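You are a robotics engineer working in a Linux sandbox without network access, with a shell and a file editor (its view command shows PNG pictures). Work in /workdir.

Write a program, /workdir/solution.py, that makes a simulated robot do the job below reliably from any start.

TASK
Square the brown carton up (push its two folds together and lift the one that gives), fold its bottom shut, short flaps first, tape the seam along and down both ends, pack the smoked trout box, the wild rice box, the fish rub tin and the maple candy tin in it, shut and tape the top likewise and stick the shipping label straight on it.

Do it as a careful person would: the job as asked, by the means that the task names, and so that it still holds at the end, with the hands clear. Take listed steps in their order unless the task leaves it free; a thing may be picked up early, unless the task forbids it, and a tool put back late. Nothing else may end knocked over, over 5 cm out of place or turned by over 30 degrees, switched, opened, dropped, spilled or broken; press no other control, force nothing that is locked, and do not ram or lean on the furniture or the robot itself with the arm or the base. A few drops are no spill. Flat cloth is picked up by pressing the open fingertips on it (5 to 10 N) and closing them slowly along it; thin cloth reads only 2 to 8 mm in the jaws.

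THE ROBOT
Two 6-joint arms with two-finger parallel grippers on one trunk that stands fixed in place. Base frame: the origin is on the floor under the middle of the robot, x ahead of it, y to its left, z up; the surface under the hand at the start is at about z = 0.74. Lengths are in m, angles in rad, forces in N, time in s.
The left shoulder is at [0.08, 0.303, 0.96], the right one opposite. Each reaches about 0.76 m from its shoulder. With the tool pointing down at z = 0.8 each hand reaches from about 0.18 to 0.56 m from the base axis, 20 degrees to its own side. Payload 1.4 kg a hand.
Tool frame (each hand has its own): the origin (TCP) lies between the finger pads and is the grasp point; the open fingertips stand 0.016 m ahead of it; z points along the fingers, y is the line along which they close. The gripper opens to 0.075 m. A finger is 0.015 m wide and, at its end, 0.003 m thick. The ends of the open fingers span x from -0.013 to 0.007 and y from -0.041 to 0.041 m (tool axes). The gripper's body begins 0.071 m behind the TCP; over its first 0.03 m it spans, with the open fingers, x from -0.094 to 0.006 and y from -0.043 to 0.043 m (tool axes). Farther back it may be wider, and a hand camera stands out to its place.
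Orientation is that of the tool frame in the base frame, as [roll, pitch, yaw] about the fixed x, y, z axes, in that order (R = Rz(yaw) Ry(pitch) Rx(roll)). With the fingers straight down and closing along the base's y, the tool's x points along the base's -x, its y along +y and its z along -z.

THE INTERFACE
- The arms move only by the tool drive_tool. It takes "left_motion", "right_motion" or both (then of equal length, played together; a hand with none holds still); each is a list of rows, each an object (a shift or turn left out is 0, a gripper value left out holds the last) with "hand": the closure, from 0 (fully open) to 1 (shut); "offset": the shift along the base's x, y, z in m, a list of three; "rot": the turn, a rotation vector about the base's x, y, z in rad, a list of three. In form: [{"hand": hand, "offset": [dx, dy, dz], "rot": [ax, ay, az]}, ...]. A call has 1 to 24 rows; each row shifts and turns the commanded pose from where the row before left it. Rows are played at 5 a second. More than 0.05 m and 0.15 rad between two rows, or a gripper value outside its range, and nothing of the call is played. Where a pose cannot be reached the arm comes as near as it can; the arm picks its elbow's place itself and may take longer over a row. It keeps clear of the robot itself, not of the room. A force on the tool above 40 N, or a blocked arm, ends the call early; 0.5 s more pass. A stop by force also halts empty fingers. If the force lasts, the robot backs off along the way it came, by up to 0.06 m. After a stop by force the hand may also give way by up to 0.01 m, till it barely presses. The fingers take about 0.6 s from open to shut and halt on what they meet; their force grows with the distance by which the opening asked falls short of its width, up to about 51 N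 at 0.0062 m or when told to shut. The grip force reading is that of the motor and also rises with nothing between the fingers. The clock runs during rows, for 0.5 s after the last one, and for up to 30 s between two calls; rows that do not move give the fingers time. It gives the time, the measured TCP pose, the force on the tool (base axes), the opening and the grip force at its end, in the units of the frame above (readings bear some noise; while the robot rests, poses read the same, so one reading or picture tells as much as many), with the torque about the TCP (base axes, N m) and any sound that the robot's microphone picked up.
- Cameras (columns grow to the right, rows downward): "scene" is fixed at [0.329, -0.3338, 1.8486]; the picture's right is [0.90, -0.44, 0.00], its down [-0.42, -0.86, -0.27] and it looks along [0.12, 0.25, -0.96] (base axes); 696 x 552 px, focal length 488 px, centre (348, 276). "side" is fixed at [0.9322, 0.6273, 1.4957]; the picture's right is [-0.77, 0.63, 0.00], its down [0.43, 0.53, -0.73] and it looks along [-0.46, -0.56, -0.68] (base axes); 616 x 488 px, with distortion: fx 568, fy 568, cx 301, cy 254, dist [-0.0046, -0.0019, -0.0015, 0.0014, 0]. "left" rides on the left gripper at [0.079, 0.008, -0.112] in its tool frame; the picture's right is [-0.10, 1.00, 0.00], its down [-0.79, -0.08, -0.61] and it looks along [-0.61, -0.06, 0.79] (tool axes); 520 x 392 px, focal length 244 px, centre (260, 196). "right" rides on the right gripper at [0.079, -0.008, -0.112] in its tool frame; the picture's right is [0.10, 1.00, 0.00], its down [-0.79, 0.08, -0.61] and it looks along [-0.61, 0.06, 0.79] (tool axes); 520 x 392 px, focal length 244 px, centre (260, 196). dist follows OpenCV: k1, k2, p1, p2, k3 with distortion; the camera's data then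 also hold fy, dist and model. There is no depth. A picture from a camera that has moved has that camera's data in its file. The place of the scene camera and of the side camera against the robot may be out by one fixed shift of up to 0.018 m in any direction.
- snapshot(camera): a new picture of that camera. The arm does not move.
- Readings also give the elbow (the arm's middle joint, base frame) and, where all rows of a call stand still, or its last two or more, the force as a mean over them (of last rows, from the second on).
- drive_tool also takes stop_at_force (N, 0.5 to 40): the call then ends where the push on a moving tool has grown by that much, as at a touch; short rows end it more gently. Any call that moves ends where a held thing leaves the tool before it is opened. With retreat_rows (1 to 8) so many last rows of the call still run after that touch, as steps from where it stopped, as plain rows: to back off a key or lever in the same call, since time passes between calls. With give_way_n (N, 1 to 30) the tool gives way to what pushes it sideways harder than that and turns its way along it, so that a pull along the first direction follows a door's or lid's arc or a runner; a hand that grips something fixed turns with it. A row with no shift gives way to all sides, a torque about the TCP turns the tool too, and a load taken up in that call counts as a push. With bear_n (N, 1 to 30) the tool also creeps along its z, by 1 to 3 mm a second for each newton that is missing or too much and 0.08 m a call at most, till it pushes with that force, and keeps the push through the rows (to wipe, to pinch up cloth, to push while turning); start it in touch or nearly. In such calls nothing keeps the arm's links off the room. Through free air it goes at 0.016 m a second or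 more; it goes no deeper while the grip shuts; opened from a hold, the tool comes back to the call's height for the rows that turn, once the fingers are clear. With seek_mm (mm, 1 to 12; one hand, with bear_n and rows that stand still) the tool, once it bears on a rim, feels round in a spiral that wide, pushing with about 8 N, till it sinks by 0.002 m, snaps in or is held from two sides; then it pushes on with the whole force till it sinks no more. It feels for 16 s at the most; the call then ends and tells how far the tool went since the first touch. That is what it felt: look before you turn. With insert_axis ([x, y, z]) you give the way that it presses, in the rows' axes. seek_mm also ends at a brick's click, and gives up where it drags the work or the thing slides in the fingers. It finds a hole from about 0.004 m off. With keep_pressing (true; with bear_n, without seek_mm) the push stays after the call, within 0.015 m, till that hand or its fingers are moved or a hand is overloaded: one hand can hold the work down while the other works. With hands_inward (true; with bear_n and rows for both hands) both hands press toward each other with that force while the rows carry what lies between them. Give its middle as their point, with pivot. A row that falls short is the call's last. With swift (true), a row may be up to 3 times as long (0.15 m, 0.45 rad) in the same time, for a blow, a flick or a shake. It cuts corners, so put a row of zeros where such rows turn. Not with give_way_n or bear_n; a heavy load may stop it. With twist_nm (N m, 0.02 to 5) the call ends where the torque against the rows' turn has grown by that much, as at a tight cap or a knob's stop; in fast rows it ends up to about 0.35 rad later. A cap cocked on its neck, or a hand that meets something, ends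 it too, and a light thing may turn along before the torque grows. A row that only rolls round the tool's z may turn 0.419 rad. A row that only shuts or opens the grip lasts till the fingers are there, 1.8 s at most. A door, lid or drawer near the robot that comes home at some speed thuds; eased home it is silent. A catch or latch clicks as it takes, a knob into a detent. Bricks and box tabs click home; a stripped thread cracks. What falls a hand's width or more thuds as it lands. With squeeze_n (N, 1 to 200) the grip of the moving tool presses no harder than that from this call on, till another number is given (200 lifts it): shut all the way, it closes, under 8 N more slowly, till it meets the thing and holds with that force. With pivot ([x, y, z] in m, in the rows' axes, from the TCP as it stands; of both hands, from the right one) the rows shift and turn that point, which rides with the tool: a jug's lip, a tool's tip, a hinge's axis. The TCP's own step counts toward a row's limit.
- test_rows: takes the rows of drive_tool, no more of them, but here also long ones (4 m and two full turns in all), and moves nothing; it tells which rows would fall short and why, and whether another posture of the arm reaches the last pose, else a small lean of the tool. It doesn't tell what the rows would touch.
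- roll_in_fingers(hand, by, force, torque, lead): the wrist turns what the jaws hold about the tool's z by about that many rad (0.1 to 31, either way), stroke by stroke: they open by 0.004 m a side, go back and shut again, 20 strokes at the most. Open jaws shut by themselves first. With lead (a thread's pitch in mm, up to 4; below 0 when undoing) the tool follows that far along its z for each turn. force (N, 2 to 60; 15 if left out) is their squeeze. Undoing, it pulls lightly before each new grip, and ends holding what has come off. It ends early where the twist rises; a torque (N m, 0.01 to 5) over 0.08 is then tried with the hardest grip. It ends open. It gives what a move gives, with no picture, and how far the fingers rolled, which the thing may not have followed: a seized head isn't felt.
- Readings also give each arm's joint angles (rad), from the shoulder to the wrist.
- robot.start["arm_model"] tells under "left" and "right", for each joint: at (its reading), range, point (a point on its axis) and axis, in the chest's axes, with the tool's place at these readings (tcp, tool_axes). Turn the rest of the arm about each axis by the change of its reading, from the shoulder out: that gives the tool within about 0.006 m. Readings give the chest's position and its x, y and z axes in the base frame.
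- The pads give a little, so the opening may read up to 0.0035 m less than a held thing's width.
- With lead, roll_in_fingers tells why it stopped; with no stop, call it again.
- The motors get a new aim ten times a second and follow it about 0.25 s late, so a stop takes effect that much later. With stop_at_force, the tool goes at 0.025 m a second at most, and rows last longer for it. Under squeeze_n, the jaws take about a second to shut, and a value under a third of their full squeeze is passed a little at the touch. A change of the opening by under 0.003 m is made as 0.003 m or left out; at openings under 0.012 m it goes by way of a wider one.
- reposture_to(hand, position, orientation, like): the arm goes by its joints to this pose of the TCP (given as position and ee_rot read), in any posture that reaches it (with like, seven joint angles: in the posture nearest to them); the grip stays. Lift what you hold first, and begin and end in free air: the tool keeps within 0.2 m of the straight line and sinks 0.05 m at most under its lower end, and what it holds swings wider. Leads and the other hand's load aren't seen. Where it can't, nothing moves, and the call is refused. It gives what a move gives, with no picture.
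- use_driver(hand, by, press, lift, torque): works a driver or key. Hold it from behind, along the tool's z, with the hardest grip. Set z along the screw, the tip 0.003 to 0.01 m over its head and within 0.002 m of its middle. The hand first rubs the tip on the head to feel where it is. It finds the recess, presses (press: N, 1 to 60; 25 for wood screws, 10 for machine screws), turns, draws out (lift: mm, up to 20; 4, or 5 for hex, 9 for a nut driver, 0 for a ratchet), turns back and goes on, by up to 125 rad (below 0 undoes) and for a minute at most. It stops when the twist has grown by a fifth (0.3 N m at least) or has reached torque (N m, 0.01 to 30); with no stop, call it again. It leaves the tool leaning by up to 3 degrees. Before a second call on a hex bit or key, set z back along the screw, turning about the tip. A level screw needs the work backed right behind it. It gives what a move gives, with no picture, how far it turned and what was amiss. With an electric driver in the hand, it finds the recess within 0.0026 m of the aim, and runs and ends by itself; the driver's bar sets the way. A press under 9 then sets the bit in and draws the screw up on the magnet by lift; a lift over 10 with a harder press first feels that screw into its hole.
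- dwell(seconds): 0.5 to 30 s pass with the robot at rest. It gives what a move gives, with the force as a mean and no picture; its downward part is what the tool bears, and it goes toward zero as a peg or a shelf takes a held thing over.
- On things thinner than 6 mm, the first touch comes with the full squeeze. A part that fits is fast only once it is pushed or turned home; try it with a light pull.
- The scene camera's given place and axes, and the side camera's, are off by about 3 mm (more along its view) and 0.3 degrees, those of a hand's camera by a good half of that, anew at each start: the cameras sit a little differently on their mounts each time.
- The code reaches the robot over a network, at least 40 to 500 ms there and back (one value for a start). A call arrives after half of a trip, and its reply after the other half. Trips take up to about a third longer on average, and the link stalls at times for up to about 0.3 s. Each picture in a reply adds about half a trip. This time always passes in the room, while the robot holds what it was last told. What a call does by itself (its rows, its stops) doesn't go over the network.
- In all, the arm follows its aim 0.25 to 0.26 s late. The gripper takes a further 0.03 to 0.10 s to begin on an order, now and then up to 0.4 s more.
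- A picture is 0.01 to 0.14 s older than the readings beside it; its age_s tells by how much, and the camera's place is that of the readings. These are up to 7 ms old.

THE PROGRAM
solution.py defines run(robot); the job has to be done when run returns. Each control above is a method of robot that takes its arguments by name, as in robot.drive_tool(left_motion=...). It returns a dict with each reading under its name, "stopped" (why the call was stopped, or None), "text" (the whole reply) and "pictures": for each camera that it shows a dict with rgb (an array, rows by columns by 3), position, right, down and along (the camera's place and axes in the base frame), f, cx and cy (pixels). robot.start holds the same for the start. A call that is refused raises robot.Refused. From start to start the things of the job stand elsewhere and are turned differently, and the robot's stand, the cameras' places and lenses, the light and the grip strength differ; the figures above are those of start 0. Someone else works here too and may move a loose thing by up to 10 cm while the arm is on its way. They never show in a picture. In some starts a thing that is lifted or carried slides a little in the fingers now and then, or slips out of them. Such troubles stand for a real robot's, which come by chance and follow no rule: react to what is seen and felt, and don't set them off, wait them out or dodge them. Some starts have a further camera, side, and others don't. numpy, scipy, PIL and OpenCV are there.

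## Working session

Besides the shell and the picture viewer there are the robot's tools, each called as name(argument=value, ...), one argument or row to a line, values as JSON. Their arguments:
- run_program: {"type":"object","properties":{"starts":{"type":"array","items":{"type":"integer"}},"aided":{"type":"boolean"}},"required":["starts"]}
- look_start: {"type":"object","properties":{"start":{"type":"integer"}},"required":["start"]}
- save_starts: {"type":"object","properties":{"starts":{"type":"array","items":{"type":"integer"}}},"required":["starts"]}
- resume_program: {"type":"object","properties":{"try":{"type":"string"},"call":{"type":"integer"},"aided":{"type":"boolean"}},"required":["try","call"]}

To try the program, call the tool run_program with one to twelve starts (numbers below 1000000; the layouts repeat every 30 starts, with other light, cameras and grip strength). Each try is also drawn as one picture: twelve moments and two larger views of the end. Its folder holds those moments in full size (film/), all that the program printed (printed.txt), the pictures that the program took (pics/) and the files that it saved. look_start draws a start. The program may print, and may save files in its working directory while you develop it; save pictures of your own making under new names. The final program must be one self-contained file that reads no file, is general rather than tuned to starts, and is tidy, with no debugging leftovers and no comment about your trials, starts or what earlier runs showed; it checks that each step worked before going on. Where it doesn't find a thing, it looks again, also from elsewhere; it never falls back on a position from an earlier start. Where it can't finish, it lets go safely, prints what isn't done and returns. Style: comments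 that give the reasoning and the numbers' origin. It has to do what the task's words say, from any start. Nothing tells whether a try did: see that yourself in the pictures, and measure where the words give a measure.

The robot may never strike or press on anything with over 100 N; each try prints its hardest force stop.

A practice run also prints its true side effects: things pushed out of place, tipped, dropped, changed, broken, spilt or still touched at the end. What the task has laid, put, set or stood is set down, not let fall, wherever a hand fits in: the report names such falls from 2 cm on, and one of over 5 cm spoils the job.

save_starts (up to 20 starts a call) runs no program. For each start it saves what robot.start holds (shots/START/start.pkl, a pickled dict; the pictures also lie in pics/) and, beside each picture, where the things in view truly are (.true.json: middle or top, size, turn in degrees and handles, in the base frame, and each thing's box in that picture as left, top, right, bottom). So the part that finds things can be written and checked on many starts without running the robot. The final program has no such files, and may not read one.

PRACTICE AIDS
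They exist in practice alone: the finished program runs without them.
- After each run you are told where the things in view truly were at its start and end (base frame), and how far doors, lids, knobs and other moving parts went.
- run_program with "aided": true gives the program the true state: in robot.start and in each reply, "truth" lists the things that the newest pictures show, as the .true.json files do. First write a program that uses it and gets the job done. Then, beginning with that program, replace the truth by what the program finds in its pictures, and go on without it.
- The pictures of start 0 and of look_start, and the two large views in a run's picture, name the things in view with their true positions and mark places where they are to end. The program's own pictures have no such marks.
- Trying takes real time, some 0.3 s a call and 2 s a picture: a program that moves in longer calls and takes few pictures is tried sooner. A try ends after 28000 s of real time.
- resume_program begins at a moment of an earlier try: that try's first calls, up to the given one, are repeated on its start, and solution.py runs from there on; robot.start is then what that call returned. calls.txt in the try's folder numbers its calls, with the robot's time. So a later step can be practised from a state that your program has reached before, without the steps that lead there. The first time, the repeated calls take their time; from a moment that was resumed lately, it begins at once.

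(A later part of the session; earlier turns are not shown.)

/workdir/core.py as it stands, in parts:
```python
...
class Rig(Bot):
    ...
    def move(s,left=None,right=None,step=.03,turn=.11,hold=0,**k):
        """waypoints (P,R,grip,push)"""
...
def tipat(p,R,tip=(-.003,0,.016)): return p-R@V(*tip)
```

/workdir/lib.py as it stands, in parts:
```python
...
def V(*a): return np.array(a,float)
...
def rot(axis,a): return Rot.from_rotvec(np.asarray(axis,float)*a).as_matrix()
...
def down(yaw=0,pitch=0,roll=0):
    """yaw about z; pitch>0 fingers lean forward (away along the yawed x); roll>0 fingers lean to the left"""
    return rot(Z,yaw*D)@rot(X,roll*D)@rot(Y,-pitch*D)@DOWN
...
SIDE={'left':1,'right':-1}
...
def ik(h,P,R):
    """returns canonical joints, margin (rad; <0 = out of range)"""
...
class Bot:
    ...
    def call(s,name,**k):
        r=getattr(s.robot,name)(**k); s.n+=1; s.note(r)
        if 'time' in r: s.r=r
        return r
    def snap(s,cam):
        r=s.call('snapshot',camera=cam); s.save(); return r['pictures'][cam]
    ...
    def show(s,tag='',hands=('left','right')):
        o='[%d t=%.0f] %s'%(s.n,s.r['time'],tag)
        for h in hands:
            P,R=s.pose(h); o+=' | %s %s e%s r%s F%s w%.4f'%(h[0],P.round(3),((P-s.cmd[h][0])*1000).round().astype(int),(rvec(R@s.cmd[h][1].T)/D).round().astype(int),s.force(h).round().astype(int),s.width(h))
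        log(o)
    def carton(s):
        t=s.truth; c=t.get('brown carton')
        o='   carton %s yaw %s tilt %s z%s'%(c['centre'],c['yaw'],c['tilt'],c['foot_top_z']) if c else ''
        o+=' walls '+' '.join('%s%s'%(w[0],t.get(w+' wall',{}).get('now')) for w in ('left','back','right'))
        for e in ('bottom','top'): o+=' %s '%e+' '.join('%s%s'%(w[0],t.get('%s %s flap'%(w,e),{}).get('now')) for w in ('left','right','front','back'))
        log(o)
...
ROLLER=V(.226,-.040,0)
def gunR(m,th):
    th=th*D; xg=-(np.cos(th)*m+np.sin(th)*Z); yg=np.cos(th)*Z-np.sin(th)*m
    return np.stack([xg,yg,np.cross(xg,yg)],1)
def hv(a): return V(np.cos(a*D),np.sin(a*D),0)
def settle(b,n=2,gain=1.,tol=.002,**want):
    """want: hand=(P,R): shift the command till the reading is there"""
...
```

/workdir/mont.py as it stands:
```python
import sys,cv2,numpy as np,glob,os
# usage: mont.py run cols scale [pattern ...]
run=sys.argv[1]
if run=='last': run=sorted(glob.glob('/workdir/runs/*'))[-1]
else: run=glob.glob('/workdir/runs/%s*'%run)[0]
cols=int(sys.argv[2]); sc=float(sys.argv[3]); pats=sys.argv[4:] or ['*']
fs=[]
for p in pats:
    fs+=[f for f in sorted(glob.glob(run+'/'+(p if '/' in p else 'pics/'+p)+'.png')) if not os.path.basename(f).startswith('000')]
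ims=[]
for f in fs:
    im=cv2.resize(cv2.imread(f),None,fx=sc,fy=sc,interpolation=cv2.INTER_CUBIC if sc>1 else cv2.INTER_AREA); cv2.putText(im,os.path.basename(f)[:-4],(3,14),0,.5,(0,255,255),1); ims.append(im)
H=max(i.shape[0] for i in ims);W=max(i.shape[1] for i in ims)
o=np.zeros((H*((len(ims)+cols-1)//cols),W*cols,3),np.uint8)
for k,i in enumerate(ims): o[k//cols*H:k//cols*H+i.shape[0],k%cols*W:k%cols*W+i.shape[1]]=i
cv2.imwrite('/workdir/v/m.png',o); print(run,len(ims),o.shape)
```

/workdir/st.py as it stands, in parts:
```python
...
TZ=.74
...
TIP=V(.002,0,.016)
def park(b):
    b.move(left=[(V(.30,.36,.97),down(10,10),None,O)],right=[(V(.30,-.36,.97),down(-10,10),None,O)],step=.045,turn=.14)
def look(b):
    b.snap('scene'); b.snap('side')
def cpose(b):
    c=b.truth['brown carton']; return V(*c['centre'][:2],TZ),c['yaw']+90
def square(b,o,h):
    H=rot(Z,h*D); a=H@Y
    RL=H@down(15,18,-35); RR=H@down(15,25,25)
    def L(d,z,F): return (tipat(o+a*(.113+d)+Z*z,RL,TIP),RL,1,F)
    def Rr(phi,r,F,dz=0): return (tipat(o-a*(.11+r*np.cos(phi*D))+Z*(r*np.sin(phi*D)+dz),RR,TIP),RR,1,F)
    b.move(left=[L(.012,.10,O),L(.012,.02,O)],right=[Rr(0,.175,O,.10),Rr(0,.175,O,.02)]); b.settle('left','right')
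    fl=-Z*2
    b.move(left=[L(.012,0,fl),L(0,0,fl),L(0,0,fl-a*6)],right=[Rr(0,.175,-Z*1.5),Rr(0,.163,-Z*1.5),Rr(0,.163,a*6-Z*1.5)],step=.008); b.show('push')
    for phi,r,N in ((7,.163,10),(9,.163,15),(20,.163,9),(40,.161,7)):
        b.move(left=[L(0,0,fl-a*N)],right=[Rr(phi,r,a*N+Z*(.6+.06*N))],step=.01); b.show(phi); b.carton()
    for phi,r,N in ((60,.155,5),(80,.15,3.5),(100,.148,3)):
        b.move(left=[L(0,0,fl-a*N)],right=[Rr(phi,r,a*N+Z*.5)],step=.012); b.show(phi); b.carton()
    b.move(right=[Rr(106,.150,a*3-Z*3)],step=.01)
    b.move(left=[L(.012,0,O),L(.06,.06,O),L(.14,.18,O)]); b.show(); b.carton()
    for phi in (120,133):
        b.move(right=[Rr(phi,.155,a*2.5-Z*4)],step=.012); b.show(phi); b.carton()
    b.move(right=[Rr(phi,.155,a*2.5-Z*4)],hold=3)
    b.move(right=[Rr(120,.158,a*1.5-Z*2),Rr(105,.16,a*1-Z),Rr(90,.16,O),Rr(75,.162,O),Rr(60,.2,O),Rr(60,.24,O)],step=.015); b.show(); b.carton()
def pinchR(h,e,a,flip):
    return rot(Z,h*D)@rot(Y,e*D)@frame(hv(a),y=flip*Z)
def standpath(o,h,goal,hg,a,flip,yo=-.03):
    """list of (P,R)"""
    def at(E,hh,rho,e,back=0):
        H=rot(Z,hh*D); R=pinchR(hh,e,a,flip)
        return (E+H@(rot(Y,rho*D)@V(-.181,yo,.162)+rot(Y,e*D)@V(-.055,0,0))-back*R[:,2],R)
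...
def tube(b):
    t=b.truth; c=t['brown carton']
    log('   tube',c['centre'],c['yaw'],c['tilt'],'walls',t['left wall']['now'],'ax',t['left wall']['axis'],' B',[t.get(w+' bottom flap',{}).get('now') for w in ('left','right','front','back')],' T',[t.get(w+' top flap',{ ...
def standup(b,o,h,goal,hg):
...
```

run_program(
  starts=[0,7],
  aided=true,
)

```text
start 0: the program crashed; ended at 24 s after 14 calls; force stops 0; side effects: post carton left is still touched; post carton right is still touched; picture: runs/021_start0/film.png
truly, at the start (base frame, m): brown carton middle [0.484, 0.089, 0.742], turned -100.0 degrees; smoked trout box middle [0.32, 0.256, 0.754], turned 103.0 degrees; brown carton inside top [0.441, 0.097, 0.823], turned -100.0 degrees; wild rice box middle [0.38, 0.427, 0.758], turned 137.0 degrees; fish rub tin middle [0.491, 0.428, 0.759], turned 173.0 degrees; maple candy tin middle [0.535, 0.306, 0.759], turned -6.0 degrees; shipping label middle [0.385, -0.496, 0.815], turned -65.0 degrees; brown carton back bottom flap middle [0.366, -0.052, 0.751], turned to 0.0 degrees (shut 90.0, open 0.0); brown carton back wall middle [0.456, -0.068, 0.751], turned to 178.0 degrees (shut 90.0, open 0.0); brown carton front bottom flap middle [0.395, 0.105, 0.742], turned to 0.0 degrees (shut 90.0, open 0.0); brown carton left bottom flap middle [0.404, 0.134, 0.748], turned to 0.0 degrees (shut 90.0, open 0.0); brown carton left wall middle [0.49, 0.119, 0.748], turned to 2.0 degrees (shut 90.0, open 0.0); brown carton back top flap middle [0.546, -0.084, 0.751], turned to 0.0 degrees (shut 90.0, open 0.0); brown carton front top flap middle [0.574, 0.073, 0.742], turned to 0.0 degrees (shut 90.0, open 0.0); brown carton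 left top flap middle [0.576, 0.104, 0.748], turned to 0.0 degrees (shut 90.0, open 0.0); blue tape gun middle [0.51, -0.295, 0.769], turned -8.0 degrees
truly, at the end (base frame, m): brown carton middle [0.527, 0.138, 0.817], turned -72.0 degrees; smoked trout box middle [0.32, 0.256, 0.754], turned 103.0 degrees; brown carton inside top [0.468, 0.178, 0.876], turned -72.0 degrees; wild rice box middle [0.38, 0.427, 0.758], turned 137.0 degrees; fish rub tin middle [0.491, 0.428, 0.759], turned 173.0 degrees; maple candy tin middle [0.535, 0.306, 0.759], turned -6.0 degrees; shipping label middle [0.385, -0.496, 0.815], turned -65.0 degrees; brown carton left wall middle [0.519, 0.164, 0.801], turned to 2.1 degrees (shut 90.0, open 0.0); brown carton right bottom flap middle [0.486, -0.018, 0.949], turned to -0.0 degrees (shut 90.0, open 0.0); brown carton left bottom flap middle [0.436, 0.137, 0.801], turned to 0.0 degrees (shut 90.0, open 0.0); brown carton back wall middle [0.561, 0.034, 0.934], turned to 177.9 degrees (shut 90.0, open 0.0); brown carton left top flap middle [0.602, 0.191, 0.801], turned to 0.0 degrees (shut 90.0, open 0.0); brown carton right top flap middle [0.653, 0.036, 0.949], turned to -0.0 degrees (shut 90.0, open 0.0); brown carton front bottom flap middle [0.44, 0.11, 0.817], turned to 0.0 degrees (shut 90.0, open 0.0); brown carton back bottom flap middle [0.474, 0.006, 0.934], turned to 0.0 degrees (shut 90.0, open 0.0); brown carton front top flap middle [0.614, 0.167, 0.817], turned to 0.0 degrees (shut 90.0, open 0.0)
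truly, parts that move: brown carton back bottom flap turns from 90 (shut) to 0 (open) degrees: 0 at the start, 0 to 0 on the way, 0 at the end; brown carton back wall turns from 90 (shut) to 0 (open) degrees: 178 at the start, 177.9 to 178 on the way, 177.9 at the end; brown carton front bottom flap turns from 90 (shut) to 0 (open) degrees: 0 at the start, 0 to 0 on the way, 0 at the end; brown carton left bottom flap turns from 90 (shut) to 0 (open) degrees: 0 at the start, 0 to 0 on the way, 0 at the end; brown carton left wall turns from 90 (shut) to 0 (open) degrees: 2 at the start, 2 to 2.1 on the way, 2.1 at the end; brown carton back top flap turns from 90 (shut) to 0 (open) degrees: 0 at the start, 0 to 0 on the way, 0 at the end; brown carton front top flap turns from 90 (shut) to 0 (open) degrees: 0 at the start, 0 to 0 on the way, 0 at the end; brown carton left top flap turns from 90 (shut) to 0 (open) degrees: 0 at the start, 0 to 0 on the way, 0 at the end
Traceback (most recent call last):
  File "solution.py", line 5, in run
    square(b,*cpose(b))
    ~~~~~~^^^^^^^^^^^^^
  File "/workdir/st.py", line 22, in square
    b.move(left=[L(0,0,fl-a*N)],right=[Rr(phi,r,a*N+Z*.5)],step=.012); b.show(phi); b.carton()
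    ~~~~~~^^^^^^^^^^^^^^^^^^^^^^^^^^^^^^^^^^^^^^^^^^^^^^^^^^^^^^^^^^^
  File "/workdir/core.py", line 52, in move
    if not k.get('stop_at_force'): raise Exception('stopped')
                                   ^^^^^^^^^^^^^^^^^^^^^^^^^^
Exception: stopped

start 7: the program crashed; ended at 13 s after 8 calls; force stops 1, the hardest at 40 N; side effects: none; picture: runs/021_start7/film.png
truly, at the start (base frame, m): brown carton middle [0.429, 0.0, 0.742], turned -81.0 degrees; smoked trout box middle [0.351, 0.425, 0.754], turned -100.0 degrees; brown carton inside top [0.385, -0.006, 0.823], turned -81.0 degrees; wild rice box middle [0.614, 0.388, 0.758], turned 32.0 degrees; fish rub tin middle [0.291, 0.184, 0.759], turned -152.0 degrees; maple candy tin middle [0.405, 0.288, 0.759], turned 40.0 degrees; shipping label middle [0.381, -0.528, 0.815], turned -74.0 degrees; brown carton front bottom flap middle [0.338, -0.013, 0.742], turned to 0.0 degrees (shut 90.0, open 0.0); brown carton left bottom flap middle [0.338, 0.017, 0.748], turned to 0.0 degrees (shut 90.0, open 0.0); brown carton back bottom flap middle [0.362, -0.172, 0.751], turned to 0.0 degrees (shut 90.0, open 0.0); brown carton left wall middle [0.424, 0.03, 0.748], turned to 2.0 degrees (shut 90.0, open 0.0); brown carton back wall middle [0.453, -0.158, 0.751], turned to 178.0 degrees (shut 90.0, open 0.0); brown carton left top flap middle [0.511, 0.043, 0.748], turned to 0.0 degrees (shut 90.0, open 0.0); brown carton front top flap middle [0.519, 0.014, 0.742], turned to 0.0 degrees (shut 90.0, open 0.0); brown carton back top flap middle [0.543, -0.144, 0.751], turned to 0.0 degrees (shut 90.0, open 0.0); brown carton right top flap middle [0.543, -0.175, 0.745], turned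 to -0.0 degrees (shut 90.0, open 0.0)
truly, at the end (base frame, m): brown carton middle [0.432, 0.014, 0.742], turned -83.0 degrees; smoked trout box middle [0.351, 0.425, 0.754], turned -100.0 degrees; brown carton inside top [0.387, 0.009, 0.823], turned -83.0 degrees; wild rice box middle [0.614, 0.388, 0.758], turned 32.0 degrees; fish rub tin middle [0.291, 0.184, 0.759], turned -152.0 degrees; maple candy tin middle [0.405, 0.288, 0.759], turned 40.0 degrees; shipping label middle [0.381, -0.528, 0.815], turned -74.0 degrees; brown carton left wall middle [0.428, 0.044, 0.748], turned to 2.0 degrees (shut 90.0, open 0.0); brown carton right wall middle [0.455, -0.175, 0.745], turned to 2.0 degrees (shut 90.0, open 0.0); blue tape gun middle [0.518, -0.321, 0.769], turned -11.0 degrees; brown carton left bottom flap middle [0.341, 0.033, 0.748], turned to 0.0 degrees (shut 90.0, open 0.0); brown carton back wall middle [0.451, -0.145, 0.751], turned to 178.0 degrees (shut 90.0, open 0.0); brown carton right top flap middle [0.542, -0.163, 0.745], turned to -0.0 degrees (shut 90.0, open 0.0); brown carton right bottom flap middle [0.368, -0.185, 0.745], turned to -0.0 degrees (shut 90.0, open 0.0); brown carton left top flap middle [0.515, 0.055, 0.748], turned to 0.0 degrees (shut 90.0, open 0.0); brown carton front bottom flap middle [0.341, 0.003, 0.742], turned to 0.0 degrees (shut 90.0, open 0.0)
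truly, parts that move: brown carton front bottom flap turns from 90 (shut) to 0 (open) degrees: 0 at the start, 0 to 0 on the way, 0 at the end; brown carton left bottom flap turns from 90 (shut) to 0 (open) degrees: 0 at the start, 0 to 0 on the way, 0 at the end; brown carton back bottom flap turns from 90 (shut) to 0 (open) degrees: 0 at the start, 0 to 0.1 on the way, 0.1 at the end; brown carton left wall turns from 90 (shut) to 0 (open) degrees: 2 at the start, 2 to 2 on the way, 2 at the end; brown carton back wall turns from 90 (shut) to 0 (open) degrees: 178 at the start, 178 to 178 on the way, 178 at the end; brown carton left top flap turns from 90 (shut) to 0 (open) degrees: 0 at the start, 0 to 0 on the way, 0 at the end; brown carton front top flap turns from 90 (shut) to 0 (open) degrees: 0 at the start, 0 to 0 on the way, 0 at the end; brown carton back top flap turns from 90 (shut) to 0 (open) degrees: 0 at the start, 0 to 0.1 on the way, 0.1 at the end
Traceback (most recent call last):
  File "solution.py", line 5, in run
    square(b,*cpose(b))
    ~~~~~~^^^^^^^^^^^^^
  File "/workdir/st.py", line 20, in square
    b.move(left=[L(0,0,fl-a*N)],right=[Rr(phi,r,a*N+Z*(.6+.06*N))],step=.01); b.show(phi); b.carton()
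    ~~~~~~^^^^^^^^^^^^^^^^^^^^^^^^^^^^^^^^^^^^^^^^^^^^^^^^^^^^^^^^^^^^^^^^^^
  File "/workdir/core.py", line 52, in move
    if not k.get('stop_at_force'): raise Exception('stopped')
                                   ^^^^^^^^^^^^^^^^^^^^^^^^^^
Exception: stopped
```

```bash
cd /workdir; ./last 200; python3 mont.py 021_start0 3 .7 '*side'
```

```text
/workdir/runs/021_start0
[7 t=11] push | l [0.494 0.204 0.752] e[-6 -6 -1] r[ 0  1 -1] F[4 4 0] w0.0000 | r [ 0.432 -0.185  0.753] e[ 0  2 -1] r[0 0 0] F[-3 -6  3] w0.0000
[8 t=13] 7 | l [0.493 0.203 0.752] e[-6 -6 -1] r[ 0  1 -1] F[ 3 10  2] w0.0000 | r [ 0.438 -0.183  0.775] e[5 3 1] r[ 0 -1  0] F[  0 -10  -4] w0.0000
   carton [0.484, 0.087, 0.748] yaw -98.0 tilt 3 z[0.74, 0.756] walls l2.0 b178.0 rNone
[9 t=14] 9 | l [0.492 0.202 0.752] e[-7 -7 -1] r[ 0  1 -1] F[ 0 13  2] w0.0000 | r [ 0.443 -0.181  0.786] e[10  4  7] r[ 1 -2  0] F[ -2 -14   0] w0.0000
   carton [0.486, 0.088, 0.751] yaw -97.0 tilt 5 z[0.74, 0.762] walls l2.0 b178.0 rNone
[10 t=16] 20 | l [0.494 0.203 0.751] e[-6 -6 -2] r[ 0  1 -1] F[2 7 1] w0.0000 | r [ 0.45  -0.179  0.816] e[16 -2  6] r[ 1 -3 -1] F[  0 -10   0] w0.0000
   carton [0.488, 0.088, 0.76] yaw -96.0 tilt 10 z[0.74, 0.78] walls l2.0 b178.0 rNone
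[11 t=18] 40 | l [0.494 0.205 0.752] e[-6 -4 -1] r[ 0  1 -1] F[2 7 2] w0.0000 | r [ 0.462 -0.163  0.867] e[ 22 -15   9] r[-2 -4 -3] F[-1 -8  1] w0.0000
   carton [0.492, 0.093, 0.776] yaw -95.0 tilt 18 z[0.74, 0.812] walls l2.0 b178.0 rNone
[12 t=20] 60 | l [0.494 0.208 0.751] e[-6 -1 -2] r[0 1 0] F[-1  5  2] w0.0000 | r [ 0.482 -0.143  0.903] e[ 34 -41  15] r[-6 -6 -6] F[ -3 -17   5] w0.0000
   carton [0.498, 0.1, 0.787] yaw -91.0 tilt 24 z[0.74, 0.834] walls l2.0 b178.0 rNone
[13 t=22] 80 | l [0.495 0.212 0.751] e[-5  3 -2] r[1 1 1] F[1 5 3] w0.0000 | r [ 0.521 -0.114  0.944] e[ 65 -63  42] r[ -7 -13 -11] F[ -2 -19   9] w0.0000
   carton [0.51, 0.112, 0.799] yaw -84.0 tilt 31 z[0.74, 0.858] walls l2.1 b177.9 rNone
  >> ['stopped in row 5 (right hand): the arm was blocked; the commanded pose is now the measured one']
  STOP stopped in row 5 (right hand): the arm was blocked; the commanded pose is now the measured one
Traceback (most recent call last):
  File "solution.py", line 5, in run
    square(b,*cpose(b))
    ~~~~~~^^^^^^^^^^^^^
  File "/workdir/st.py", line 22, in square
    b.move(left=[L(0,0,fl-a*N)],right=[Rr(phi,r,a*N+Z*.5)],step=.012); b.show(phi); b.carton()
    ~~~~~~^^^^^^^^^^^^^^^^^^^^^^^^^^^^^^^^^^^^^^^^^^^^^^^^^^^^^^^^^^^
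  File "/workdir/core.py", line 52, in move
    if not k.get('stop_at_force'): raise Exception('stopped')
                                   ^^^^^^^^^^^^^^^^^^^^^^^^^^
Exception: stopped
/workdir/runs/021_start7
[6 t=10] push | l [0.397 0.127 0.762] e[-8  8  9] r[-1  2  0] F[-9 18 24] w0.0000 | r [ 0.463 -0.258  0.759] e[-7 19  5] r[3 1 1] F[ 0 -1  1] w0.0000
[7 t=11] 7 | l [0.397 0.126 0.762] e[-7  7  9] r[-1  2  0] F[-12  23  24] w0.0000 | r [ 0.46  -0.256  0.776] e[-10  20   3] r[4 3 1] F[-3 -5  0] w0.0000
   carton [0.426, 0.018, 0.746] yaw -83.0 tilt 2 z[0.74, 0.753] walls l2.0 b178.0 rNone
  >> ['stopped in row 3 (left hand): the force on the tool passed its limit at 40 N (the readings are from after the stop); the commanded pose is now the measured one']
  STOP stopped in row 3 (left hand): the force on the tool passed its limit at 40 N (the readings are from after the stop); the commanded pose is now the measured one
Traceback (most recent call last):
  File "solution.py", line 5, in run
    square(b,*cpose(b))
    ~~~~~~^^^^^^^^^^^^^
  File "/workdir/st.py", line 20, in square
    b.move(left=[L(0,0,fl-a*N)],right=[Rr(phi,r,a*N+Z*(.6+.06*N))],step=.01); b.show(phi); b.carton()
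    ~~~~~~^^^^^^^^^^^^^^^^^^^^^^^^^^^^^^^^^^^^^^^^^^^^^^^^^^^^^^^^^^^^^^^^^^
  File "/workdir/core.py", line 52, in move
    if not k.get('stop_at_force'): raise Exception('stopped')
                                   ^^^^^^^^^^^^^^^^^^^^^^^^^^
Exception: stopped
/workdir/runs/021_start0 1 (342, 1293, 3)
```

View /workdir/v/m.png

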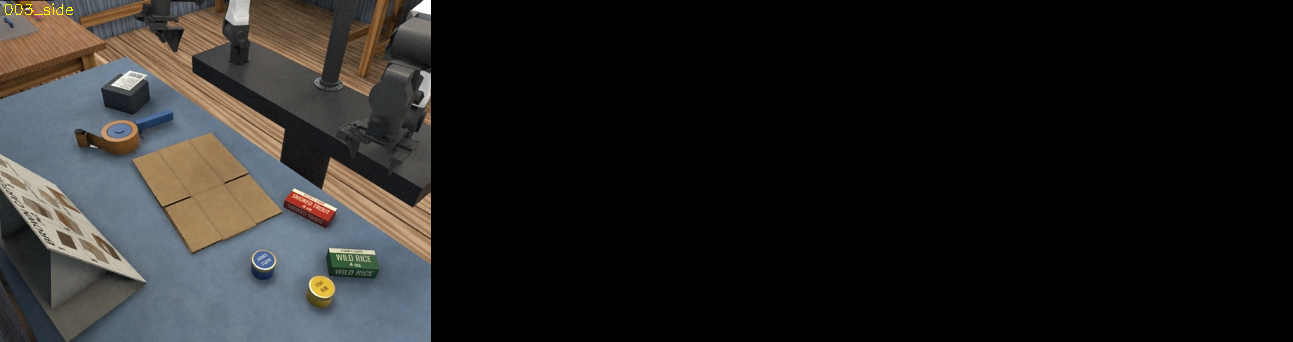

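```bash
cd /workdir; python3 - <<'EOF'
s=open('st.py').read()
a=s.index('def square'); e=s.index('def pinchR')
s=s[:a]+'''def square(b,o,h):
    H=rot(Z,h*D); a=H@Y
    RL=H@down(10,8,-32); RR=H@down(-10,8,25); fl=-Z*2
    for w in (.015,.010,.020):
        g=1-w/.075; tip=V(.002,w/2+.003,.016); z0=(w+.006)*np.sin(25*D)
        def L(d,z,F): return (tipat(o+a*(.113+d)+Z*z,RL,TIP),RL,1,F)
        def Rr(phi,r,F,dz=0): return (tipat(o-a*(.11+r*np.cos(phi*D))+Z*(z0+r*np.sin(phi*D)+dz),RR,tip),RR,g,F)
        b.move(left=[L(.012,.06,O),L(.012,.02,O)],right=[Rr(0,.173,O,.06),Rr(0,.173,O,.02)]); b.settle('left','right')
        b.move(left=[L(.012,0,fl),L(0,0,fl),L(0,0,fl-a*6)],right=[Rr(0,.173,fl),Rr(0,.161,fl),Rr(0,.161,a*6+fl)],step=.008); b.show('push')
        for phi,r,N in ((6,.161,8),(7,.161,13),(7,.161,20),(15,.161,9),(35,.161,7)):
            b.move(left=[L(0,0,fl-a*N)],right=[Rr(phi,r,a*N+Z*(.6+.06*N))],step=.01); b.show(phi); b.carton()
        if b.truth['left wall']['now']>15: break
        b.move(left=[L(0,0,fl-a*3),L(0,0,fl),L(.012,.02,O)],right=[Rr(0,.161,a*3),Rr(0,.161,O),Rr(0,.173,O,.02)],step=.015)
        o,h=cpose(b)
    else: raise Exception('not opened')
    for phi,r,N in ((60,.155,5),(80,.15,3.5),(100,.148,3)):
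        b.move(left=[L(0,0,fl-a*N)],right=[Rr(phi,r,a*N+Z*.5)],step=.012); b.show(phi); b.carton()
    b.move(right=[Rr(106,.150,a*3-Z*3)],step=.01)
    b.move(left=[L(.012,0,O),L(.06,.06,O),L(.14,.18,O)]); b.show(); b.carton()
    for phi in (120,133):
        b.move(right=[Rr(phi,.155,a*2.5-Z*4)],step=.012); b.show(phi); b.carton()
    b.move(right=[Rr(phi,.155,a*2.5-Z*4)],hold=3)
    b.move(right=[Rr(120,.158,a*1.5-Z*2),Rr(105,.16,a*1-Z),Rr(90,.16,O),Rr(75,.162,O),Rr(60,.2,O),Rr(60,.24,O)],step=.015); b.show(); b.carton()
'''+s[e:]
open('st.py','w').write(s)
EOF
cat > solution.py <<'EOF'
import sys; sys.path.insert(0,'/workdir')
from st import *
def run(robot):
  try:
    b=Rig(robot); park(b); look(b)
    square(b,*cpose(b))
    b.move(left=[(V(.30,.36,.97),down(10,10))]); look(b)
    standup(b,*cpose(b),V(.43,.02,TZ),0)
    park(b); look(b); tube(b)
  except Exception:
    import traceback; log(traceback.format_exc()[-400:])
EOF
```

```text
(no output)
```

run_program(
  starts=[0],
  aided=true,
)

```text
start 0: the program ran to its end; ended at 74 s after 45 calls; force stops 0; side effects: none; picture: runs/022_start0/film.png
truly, at the start (base frame, m): brown carton middle [0.484, 0.089, 0.742], turned -100.0 degrees; smoked trout box middle [0.32, 0.256, 0.754], turned 103.0 degrees; brown carton inside top [0.441, 0.097, 0.823], turned -100.0 degrees; wild rice box middle [0.38, 0.427, 0.758], turned 137.0 degrees; fish rub tin middle [0.491, 0.428, 0.759], turned 173.0 degrees; maple candy tin middle [0.535, 0.306, 0.759], turned -6.0 degrees; shipping label middle [0.385, -0.496, 0.815], turned -65.0 degrees; brown carton back bottom flap middle [0.366, -0.052, 0.751], turned to 0.0 degrees (shut 90.0, open 0.0); brown carton back wall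 middle [0.456, -0.068, 0.751], turned to 178.0 degrees (shut 90.0, open 0.0); brown carton front bottom flap middle [0.395, 0.105, 0.742], turned to 0.0 degrees (shut 90.0, open 0.0); brown carton left bottom flap middle [0.404, 0.134, 0.748], turned to 0.0 degrees (shut 90.0, open 0.0); brown carton left wall middle [0.49, 0.119, 0.748], turned to 2.0 degrees (shut 90.0, open 0.0); brown carton back top flap middle [0.546, -0.084, 0.751], turned to 0.0 degrees (shut 90.0, open 0.0); brown carton front top flap middle [0.574, 0.073, 0.742], turned to 0.0 degrees (shut 90.0, open 0.0); brown carton left top flap middle [0.576, 0.104, 0.748], turned to 0.0 degrees (shut 90.0, open 0.0); blue tape gun middle [0.51, -0.295, 0.769], turned -8.0 degrees
truly, at the end (base frame, m): brown carton middle [0.376, 0.034, 0.871], turned -116.0 degrees; smoked trout box middle [0.32, 0.256, 0.754], turned 103.0 degrees; brown carton inside top [0.45, -0.001, 0.916], turned -116.0 degrees; wild rice box middle [0.38, 0.427, 0.758], turned 137.0 degrees; fish rub tin middle [0.491, 0.428, 0.759], turned 173.0 degrees; maple candy tin middle [0.535, 0.306, 0.759], turned -6.0 degrees; shipping label middle [0.385, -0.496, 0.815], turned -65.0 degrees; label feeder middle [0.409, -0.485, 0.777], turned -65.0 degrees; brown carton right bottom flap middle [0.392, -0.116, 0.959], turned to -1.1 degrees (shut 90.0, open 0.0); brown carton right wall middle [0.393, -0.116, 0.871], turned to 78.3 degrees (shut 90.0, open 0.0); blue tape gun middle [0.51, -0.295, 0.769], turned -8.0 degrees; brown carton right top flap middle [0.393, -0.116, 0.784], turned to 0.0 degrees (shut 90.0, open 0.0); brown carton front bottom flap middle [0.376, 0.034, 0.963], turned to -0.0 degrees (shut 90.0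, open 0.0); brown carton left bottom flap middle [0.491, 0.085, 0.959], turned to -0.1 degrees (shut 90.0, open 0.0); brown carton left wall middle [0.491, 0.085, 0.871], turned to 78.3 degrees (shut 90.0, open 0.0); brown carton back bottom flap middle [0.507, -0.064, 0.963], turned to 0.0 degrees (shut 90.0, open 0.0)
truly, parts that move: brown carton back bottom flap turns from 90 (shut) to 0 (open) degrees: 0 at the start, -16.8 to 5.3 on the way, 0 at the end; brown carton back wall turns from 90 (shut) to 0 (open) degrees: 178 at the start, 45 to 178 on the way, 101.3 at the end; brown carton front bottom flap turns from 90 (shut) to 0 (open) degrees: 0 at the start, 0 to 0.1 on the way, -0 at the end; brown carton left bottom flap turns from 90 (shut) to 0 (open) degrees: 0 at the start, -0.1 to 0 on the way, -0.1 at the end; brown carton left wall turns from 90 (shut) to 0 (open) degrees: 2 at the start, 2 to 135 on the way, 78.3 at the end; brown carton back top flap turns from 90 (shut) to 0 (open) degrees: 0 at the start, 0 to 3.9 on the way, 1.1 at the end; brown carton front top flap turns from 90 (shut) to 0 (open) degrees: 0 at the start, 0 to 0.1 on the way, 0.1 at the end; brown carton left top flap turns from 90 (shut) to 0 (open) degrees: 0 at the start, 0 to 0 on the way, 0 at the end
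```

```bash
cd /workdir; ./last 200; python3 mont.py last 3 .7 '*side'
```

```text
/workdir/runs/022_start0
[7 t=11] push | l [0.5   0.206 0.754] e[-3 -3  1] r[1 0 0] F[-2  5  3] w0.0000 | r [ 0.429 -0.188  0.758] e[-2  5 -1] r[0 0 1] F[-4 -4  3] w0.0145
[8 t=12] 6 | l [0.499 0.205 0.754] e[-4 -4  1] r[0 1 0] F[0 7 1] w0.0000 | r [ 0.43  -0.186  0.776] e[-2  6  0] r[1 0 1] F[ 0 -7 -2] w0.0142
   carton [0.484, 0.09, 0.747] yaw -100.0 tilt 2 z[0.74, 0.753] walls l2.0 b178.0 rNone
[9 t=14] 7 | l [0.498 0.203 0.755] e[-5 -5  1] r[ 0  1 -1] F[ 4 12  1] w0.0000 | r [ 0.433 -0.185  0.782] e[1 7 3] r[ 1 -1  1] F[ -2 -11  -1] w0.0136
   carton [0.485, 0.09, 0.747] yaw -99.0 tilt 3 z[0.74, 0.754] walls l3.3 b176.7 rNone
[10 t=15] 7 | l [0.496 0.202 0.755] e[-7 -7  1] r[ 0  1 -1] F[ 1 18  2] w0.0000 | r [ 0.438 -0.181  0.789] e[ 6 11 11] r[ 2 -2  1] F[ -3 -18   2] w0.0133
   carton [0.487, 0.09, 0.742] yaw -99.0 tilt 0 z[0.74, 0.744] walls l12.6 b167.4 rNone
[11 t=17] 15 | l [0.499 0.205 0.754] e[-4 -4  1] r[ 0  0 -1] F[3 7 1] w0.0000 | r [ 0.442 -0.181  0.807] e[9 7 6] r[ 2 -2  0] F[ 1 -7 -3] w0.0142
   carton [0.487, 0.09, 0.744] yaw -98.0 tilt 1 z[0.74, 0.747] walls l17.3 b162.7 rNone
[12 t=19] 35 | l [0.499 0.205 0.754] e[-4 -4  0] r[1 0 0] F[1 6 2] w0.0000 | r [ 0.443 -0.153  0.858] e[ 7 12  7] r[ 3 -2  1] F[-1 -4 -1] w0.0145
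   carton [0.486, 0.089, 0.742] yaw -99.0 tilt 0 z[0.74, 0.745] walls l40.3 b139.7 rNone
[13 t=21] 60 | l [0.499 0.206 0.754] e[-4 -3  0] r[1 0 0] F[0 4 1] w0.0000 | r [ 0.449 -0.097  0.905] e[ 4 14 11] r[ 4 -2  1] F[-3 -3  1] w0.0145
   carton [0.483, 0.089, 0.745] yaw -99.0 tilt 1 z[0.741, 0.749] walls l65.4 b114.6 rNone
[14 t=23] 80 | l [0.5   0.206 0.754] e[-4 -3  0] r[1 0 0] F[2 3 1] w0.0000 | r [ 0.458 -0.048  0.916] e[ 3 12 10] r[ 3 -2  1] F[-5 -4  0] w0.0145
   carton [0.483, 0.088, 0.745] yaw -99.0 tilt 1 z[0.741, 0.748] walls l84.6 b95.4 rNone
[15 t=25] 100 | l [0.5   0.206 0.754] e[-3 -3  0] r[1 0 0] F[-1  2  0] w0.0000 | r [ 0.467 -0.008  0.911] e[4 1 6] r[ 1 -1  0] F[-4 -5  0] w0.0145
   carton [0.484, 0.077, 0.745] yaw -98.0 tilt 1 z[0.741, 0.749] walls l104.9 b75.1 rNone
  !! ik left -0.31345859083532246
  !ik left (np.float64(-0.2436211800412315), 10) [ 0.2785  1.1939 -1.3242  1.5245 -0.583   0.2483]
[17 t=30]  | l [0.561 0.355 0.926] e[33  8 -8] r[  3 -10   0] F[0 0 0] w0.0000 | r [0.463 0.009 0.9  ] e[-3  3 -3] r[0 0 0] F[-4 -3 -1] w0.0148
   carton [0.481, 0.065, 0.742] yaw -99.0 tilt 0 z[0.74, 0.743] walls l115.0 b65.0 rNone
[18 t=31] 120 | l [0.562 0.356 0.932] e[34  9 -2] r[  3 -11   0] F[-2  0  2] w0.0000 | r [0.464 0.044 0.881] e[ -8   2 -12] r[-1  2  1] F[-5 -4  0] w0.0148
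   carton [0.481, 0.067, 0.742] yaw -99.0 tilt 0 z[0.74, 0.743] walls l129.0 b51.0 rNone
[19 t=33] 133 | l [0.562 0.356 0.932] e[35  9 -1] r[  3 -12   0] F[-2 -1  1] w0.0000 | r [0.474 0.073 0.87 ] e[-4  3 -3] r[0 1 0] F[-7 -6  2] w0.0148
   carton [0.483, 0.084, 0.742] yaw -100.0 tilt 0 z[0.74, 0.743] walls l135.0 b45.0 rNone
[21 t=39]  | l [0.562 0.356 0.932] e[34  9 -2] r[  3 -11   0] F[-2  0  0] w0.0000 | r [ 0.437 -0.151  0.965] e[-2  1 -2] r[0 0 0] F[ 0  1 -1] w0.0148
   carton [0.483, 0.084, 0.742] yaw -100.0 tilt 0 z[0.74, 0.743] walls l85.7 b94.3 rNone
[27 t=52] at flap | l [0.298 0.36  0.972] e[-2  0  2] r[0 0 0] F[2 0 0] w0.0000 | r [0.379 0.071 0.927] e[-2  0 -1] r[0 0 0] F[-2 -4  2] w0.0748
   tube [0.483, 0.084, 0.742] -100.0 0 walls 85.7 ax [-0.99, 0.17, 0.0]  B [0.0, -0.0, 0.1, 0.0]  T [0.0, -0.0, 0.1, 0.0]
[29 t=54] pinch | l [0.298 0.36  0.972] e[-2  0  2] r[0 0 0] F[2 1 0] w0.0000 | r [0.383 0.074 0.936] e[2 3 9] r[ 1 -2  0] F[-1 -2  1] w0.0026
   tube [0.481, 0.087, 0.748] -101.0 5 walls 85.5 ax [-0.98, 0.18, 0.09]  B [0.0, -0.0, -0.0, -16.8]  T [0.0, -0.0, 0.1, 0.1]
[30 t=55] 0 | r [0.403 0.06  0.982] e[ 5  2 11] r[ 1 -2 -1] F[-1  0 -3] w0.0026
   tube [0.457, 0.093, 0.778] -100.0 19 walls 81.6 ax [-0.93, 0.17, 0.33]  B [0.0, -0.0, -0.0, -15.1]  T [0.0, 0.0, 0.1, 0.1]
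[31 t=57] 1 | r [0.42  0.043 1.015] e[6 1 8] r[ 1 -3 -1] F[-1 -1 -4] w0.0026
   tube [0.428, 0.097, 0.807] -98.0 33 walls 77.6 ax [-0.83, 0.12, 0.54]  B [0.0, -0.0, -0.0, -13.2]  T [0.0, -0.0, 0.1, 0.1]
[32 t=58] 2 | r [0.439 0.027 1.037] e[4 2 6] r[ 1 -1  0] F[-4 -3 -3] w0.0026
   tube [0.381, 0.093, 0.842] -95.0 52 walls 75.2 ax [-0.61, 0.06, 0.79]  B [0.0, -0.0, -0.0, -9.0]  T [0.0, -0.0, 0.1, 0.1]
[34 t=60] 3 | r [0.445 0.012 1.037] e[0 0 0] r[ 0 -1  0] F[-2  0  0] w0.0026
   tube [0.338, 0.076, 0.862] -92.0 67 walls 75.1 ax [-0.39, 0.03, 0.92]  B [0.0, -0.0, -0.0, -6.9]  T [0.0, -0.0, 0.1, 0.1]
[35 t=62] 4 | r [0.426 0.004 1.03 ] e[-1 -1 -2] r[0 0 0] F[-3 -1 -1] w0.0026
   tube [0.294, 0.06, 0.87] -89.0 75 walls 75.1 ax [-0.26, 0.02, 0.96]  B [0.0, -0.0, -0.0, -6.9]  T [0.0, -0.0, 0.1, 0.1]
[37 t=63] 5 | r [0.431 0.005 1.026] e[3 0 3] r[ 0 -1  0] F[4 2 2] w0.0026
   tube [0.296, 0.058, 0.869] -89.0 76 walls 76.9 ax [-0.25, 0.01, 0.97]  B [0.0, -0.0, -0.0, -5.0]  T [0.0, -0.0, 0.1, 0.1]
[38 t=64] 6 | r [0.457 0.007 1.011] e[-2  2  2] r[1 0 0] F[-6 -3 -3] w0.0026
   tube [0.311, 0.057, 0.871] -89.0 82 walls 77.9 ax [-0.13, 0.01, 0.99]  B [0.0, -0.0, -0.0, 0.2]  T [0.0, -0.0, 0.1, 0.1]
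[39 t=66] 7 | r [0.482 0.008 0.995] e[-6  3  4] r[1 1 0] F[-2  0  0] w0.0026
   tube [0.326, 0.057, 0.872] -88.0 89 walls 78.6 ax [-0.02, 0.0, 1.0]  B [0.0, -0.0, -0.0, 4.4]  T [0.0, -0.0, 0.1, 0.1]
[40 t=67] 8 | r [0.498 0.009 0.99 ] e[-11   4  15] r[1 1 0] F[-8 -2  2] w0.0026
   tube [0.34, 0.057, 0.873] -89.0 91 walls 78.7 ax [0.01, 0.0, 1.0]  B [0.0, -0.0, -0.0, 5.3]  T [0.0, -0.0, 0.1, 3.9]
   tube [0.338, 0.057, 0.871] -89.0 90 walls 78.7 ax [0.0, 0.0, 1.0]  B [0.0, -0.0, -0.0, -0.3]  T [0.0, -0.0, 0.1, 1.1]
   tube [0.376, 0.034, 0.871] -116.0 90 walls 78.3 ax [0.0, 0.0, 1.0]  B [-0.1, -1.1, -0.0, 0.0]  T [0.0, 0.0, 0.1, 1.1]
/workdir/runs/022_start0 6 (684, 1293, 3)
```

View /workdir/v/m.png

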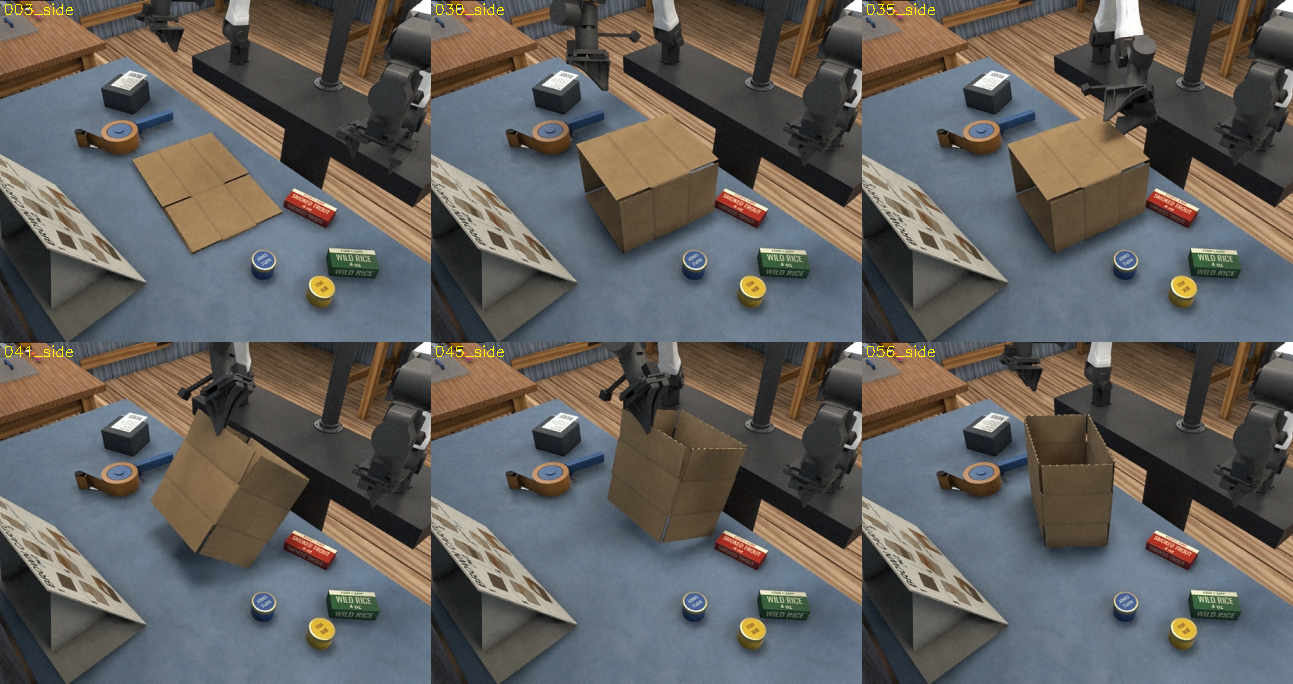

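```bash
cd /workdir
cat > search3.py <<'EOF'
from lib import *
import itertools,sys
PTS=np.array([[.125,.03,-.095],[.125,-.03,-.095],[.125,0,-.15],[-.094,.043,-.071],[-.094,-.043,-.071],[0.006,.043,-.071],[0.006,-.043,-.071],[-.08,.035,-.17],[-.08,-.035,-.17],[-.01,.035,-.17],[-.01,-.035,-.17],[-.044,0,-.21]])
def graspR(flip,al,ga): return rot(X,-ga*D)@rot(Y,-al*D)@down(flip)   # ga>0: hand on the gun's +y side; al>0: from behind
def tool(roller,G,Rt,s): return roller+G@(V(s,0,0)-ROLLER),G@Rt
def clear(P,R):
    p=PTS@R.T+P
    if p[:,2].min()<.76: return False
    if ((p[:,0]<.17)&(p[:,2]<.91)).any() or (p[:,0]<.10).any(): return False
    if ((p[:,0]>.62+.36*(p[:,2]-.74))&(p[:,2]<1.02)&(abs(p[:,1])<.25)).any(): return False
    return True
if __name__=='__main__':
  hand=sys.argv[1]; res=[]
  for flip,al,ga in itertools.product((0,180),(-25,0,25,45),(-40,-20,0,20,40)):
    Rt=graspR(flip,al,ga); s=.02
    if (PTS@Rt.T)[:,2].min()<-.02: continue
    best=[]
    for psi in range(0,360,15):
        m=hv(psi)
        for cx,cy in itertools.product((.36,.42,.48),(-.14,-.06,.02,.10,.18)):
            out=[]
            for top in (.845,.928):
                c=V(cx,cy,top)
                keys=[(c+m*.122-Z*.04,(5,)),(c-m*.122-Z*.04,(95,110)),(c-m*.11+Z*.012,(85,70)),(c+Z*.012,(70,50,30)),(c+m*.11+Z*.012,(30,10))]
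                ms=[]
                for p,ths in keys:
                    b=-1
                    for th in ths:
                        P,R=tool(p,gunR(m,th),Rt,s)
                        if clear(P,R): b=max(b,ik(hand,P,R)[1])
                    ms.append(b)
                    if b<0: break
                out.append((min(ms),np.round(ms,2).tolist()))
                if b<0: break
            if len(out)==2 and min(o[0] for o in out)>0: best.append((round(min(o[0] for o in out),2),psi,cx,cy))
    best.sort(reverse=True)
    if best:
        pick=[yw for yw in range(-180,180,15) if ik(hand,V(.40,.3*SIDE[hand],.769),rot(Z,yw*D)@Rt)[1]>.05]
        print(hand,flip,al,ga,'n',len(best),[tuple(map(float,b)) for b in best[:2]],'psi',sorted({b[1] for b in best}),'pickyaw',[y for y in pick if abs(y)<=90])
EOF
(python3 search3.py right > r.txt &  python3 search3.py left > l.txt; wait); cat r.txt l.txt | cut -c1-260
```

```text
right 180 0 0 n 4 [(0.42, 105.0, 0.48, -0.14), (0.38, 105.0, 0.48, -0.06)] psi [90, 105] pickyaw [-90, -75, -60, 60, 75, 90]
right 180 0 20 n 4 [(0.49, 105.0, 0.48, -0.14), (0.26, 90.0, 0.42, -0.14)] psi [90, 105] pickyaw [-90, -75, -60, 75, 90]
right 180 0 40 n 3 [(0.19, 105.0, 0.48, -0.14), (0.16, 120.0, 0.48, -0.06)] psi [105, 120] pickyaw [-60, -45, 75, 90]
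right 180 25 0 n 1 [(0.12, 105.0, 0.48, -0.14)] psi [105] pickyaw [-90, -75, -60, 60, 75, 90]
left 180 -25 0 n 3 [(0.12, 60.0, 0.48, -0.14), (0.06, 60.0, 0.48, -0.06)] psi [45, 60] pickyaw [-90, -75, 75, 90]
left 180 -25 20 n 1 [(0.05, 60.0, 0.42, -0.14)] psi [60] pickyaw [-90, -75, 90]
left 180 0 0 n 19 [(0.47, 45.0, 0.42, 0.02), (0.45, 60.0, 0.48, 0.18)] psi [45, 60, 75] pickyaw [-90, -75, -60, 60, 75, 90]
left 180 0 20 n 24 [(0.52, 60.0, 0.48, 0.1), (0.52, 60.0, 0.48, 0.02)] psi [45, 60, 75, 90, 105] pickyaw [-90, -75, -60, 75, 90]
left 180 0 40 n 5 [(0.2, 60.0, 0.48, 0.1), (0.14, 60.0, 0.48, 0.02)] psi [60, 75] pickyaw [-60, -45, 75, 90]
left 180 25 0 n 23 [(0.4, 60.0, 0.42, -0.06), (0.28, 90.0, 0.48, 0.18)] psi [45, 60, 75, 90] pickyaw [-90, -75, -60, 60, 75, 90]
left 180 25 20 n 12 [(0.44, 75.0, 0.48, 0.1), (0.42, 60.0, 0.42, 0.02)] psi [60, 75, 90] pickyaw [-90, -75, -60, 60, 75, 90]
```

```bash
cd /workdir; cat >> st.py <<'EOF'
def tubepose(b):
    t=b.truth; l,r=V(*t['left wall']['centre']),V(*t['right wall']['centre']); c=(l+r)/2; d=l-r
    return V(c[0],c[1],c[2]+.0505),np.arctan2(d[1],d[0])/D-90
def shortflaps(b,c,h):
    H=rot(Z,h*D)
    def at(hand,th,r,F=0,gap=0):
        s=SIDE[hand]; R=H@down(-90*s,30); u=-s*H@Y
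        n=u*np.cos(th*D)-Z*np.sin(th*D); d=u*np.sin(th*D)+Z*np.cos(th*D)
        return (tipat(c-u*.11+d*r-n*(.004+gap),R,V(-.005,0,.016)),R,1,n*F)
    def two(*ks,**k): b.move(**{hd:[at(hd,*a) for a in ks] for hd in SIDE},**k)
    b.move(**{hd:[(at(hd,0,.06,0,.03)[0]+Z*.06,)+at(hd,0,.06)[1:]] for hd in SIDE},step=.04,turn=.14)
    two((0,.06,0,.02)); b.settle('left','right'); b.show('out'); tube(b)
    for th in (20,45,70,90,110,125,135):
        two((th,.06,min(th,60)*D*.2/.06),step=.012); b.show(th); tube(b)
        if th in(70,135): b.snap('side')
    b.call('dwell',seconds=3)
    two((110,.06,1),(90,.06),(60,.06),(30,.09),step=.015); tube(b)
    b.call('dwell',seconds=5); tube(b)
EOF
cat > solution.py <<'EOF'
import sys; sys.path.insert(0,'/workdir')
from st import *
def run(robot):
  try:
    b=Rig(robot,'/workdir/runs/022_start0/state_041.pkl')
    P=b.h['right'].P
    b.move(right=[(P+V(0,-.04,.045),None),(P+V(0,-.2,.06),down(90,30))]); look(b); tube(b)
    c,h=tubepose(b); log(c,h)
    shortflaps(b,c,h); look(b)
  except Exception:
    import traceback; log(traceback.format_exc()[-400:])
EOF
tail -8 runs/022_start0/calls.txt | cut -c1-100
```

```text
38 64.3 s drive_tool
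39 65.7 s drive_tool
40 66.9 s drive_tool
41 68.2 s drive_tool
42 69.6 s drive_tool
43 73.2 s drive_tool
44 73.5 s snapshot
45 74.1 s snapshot
```

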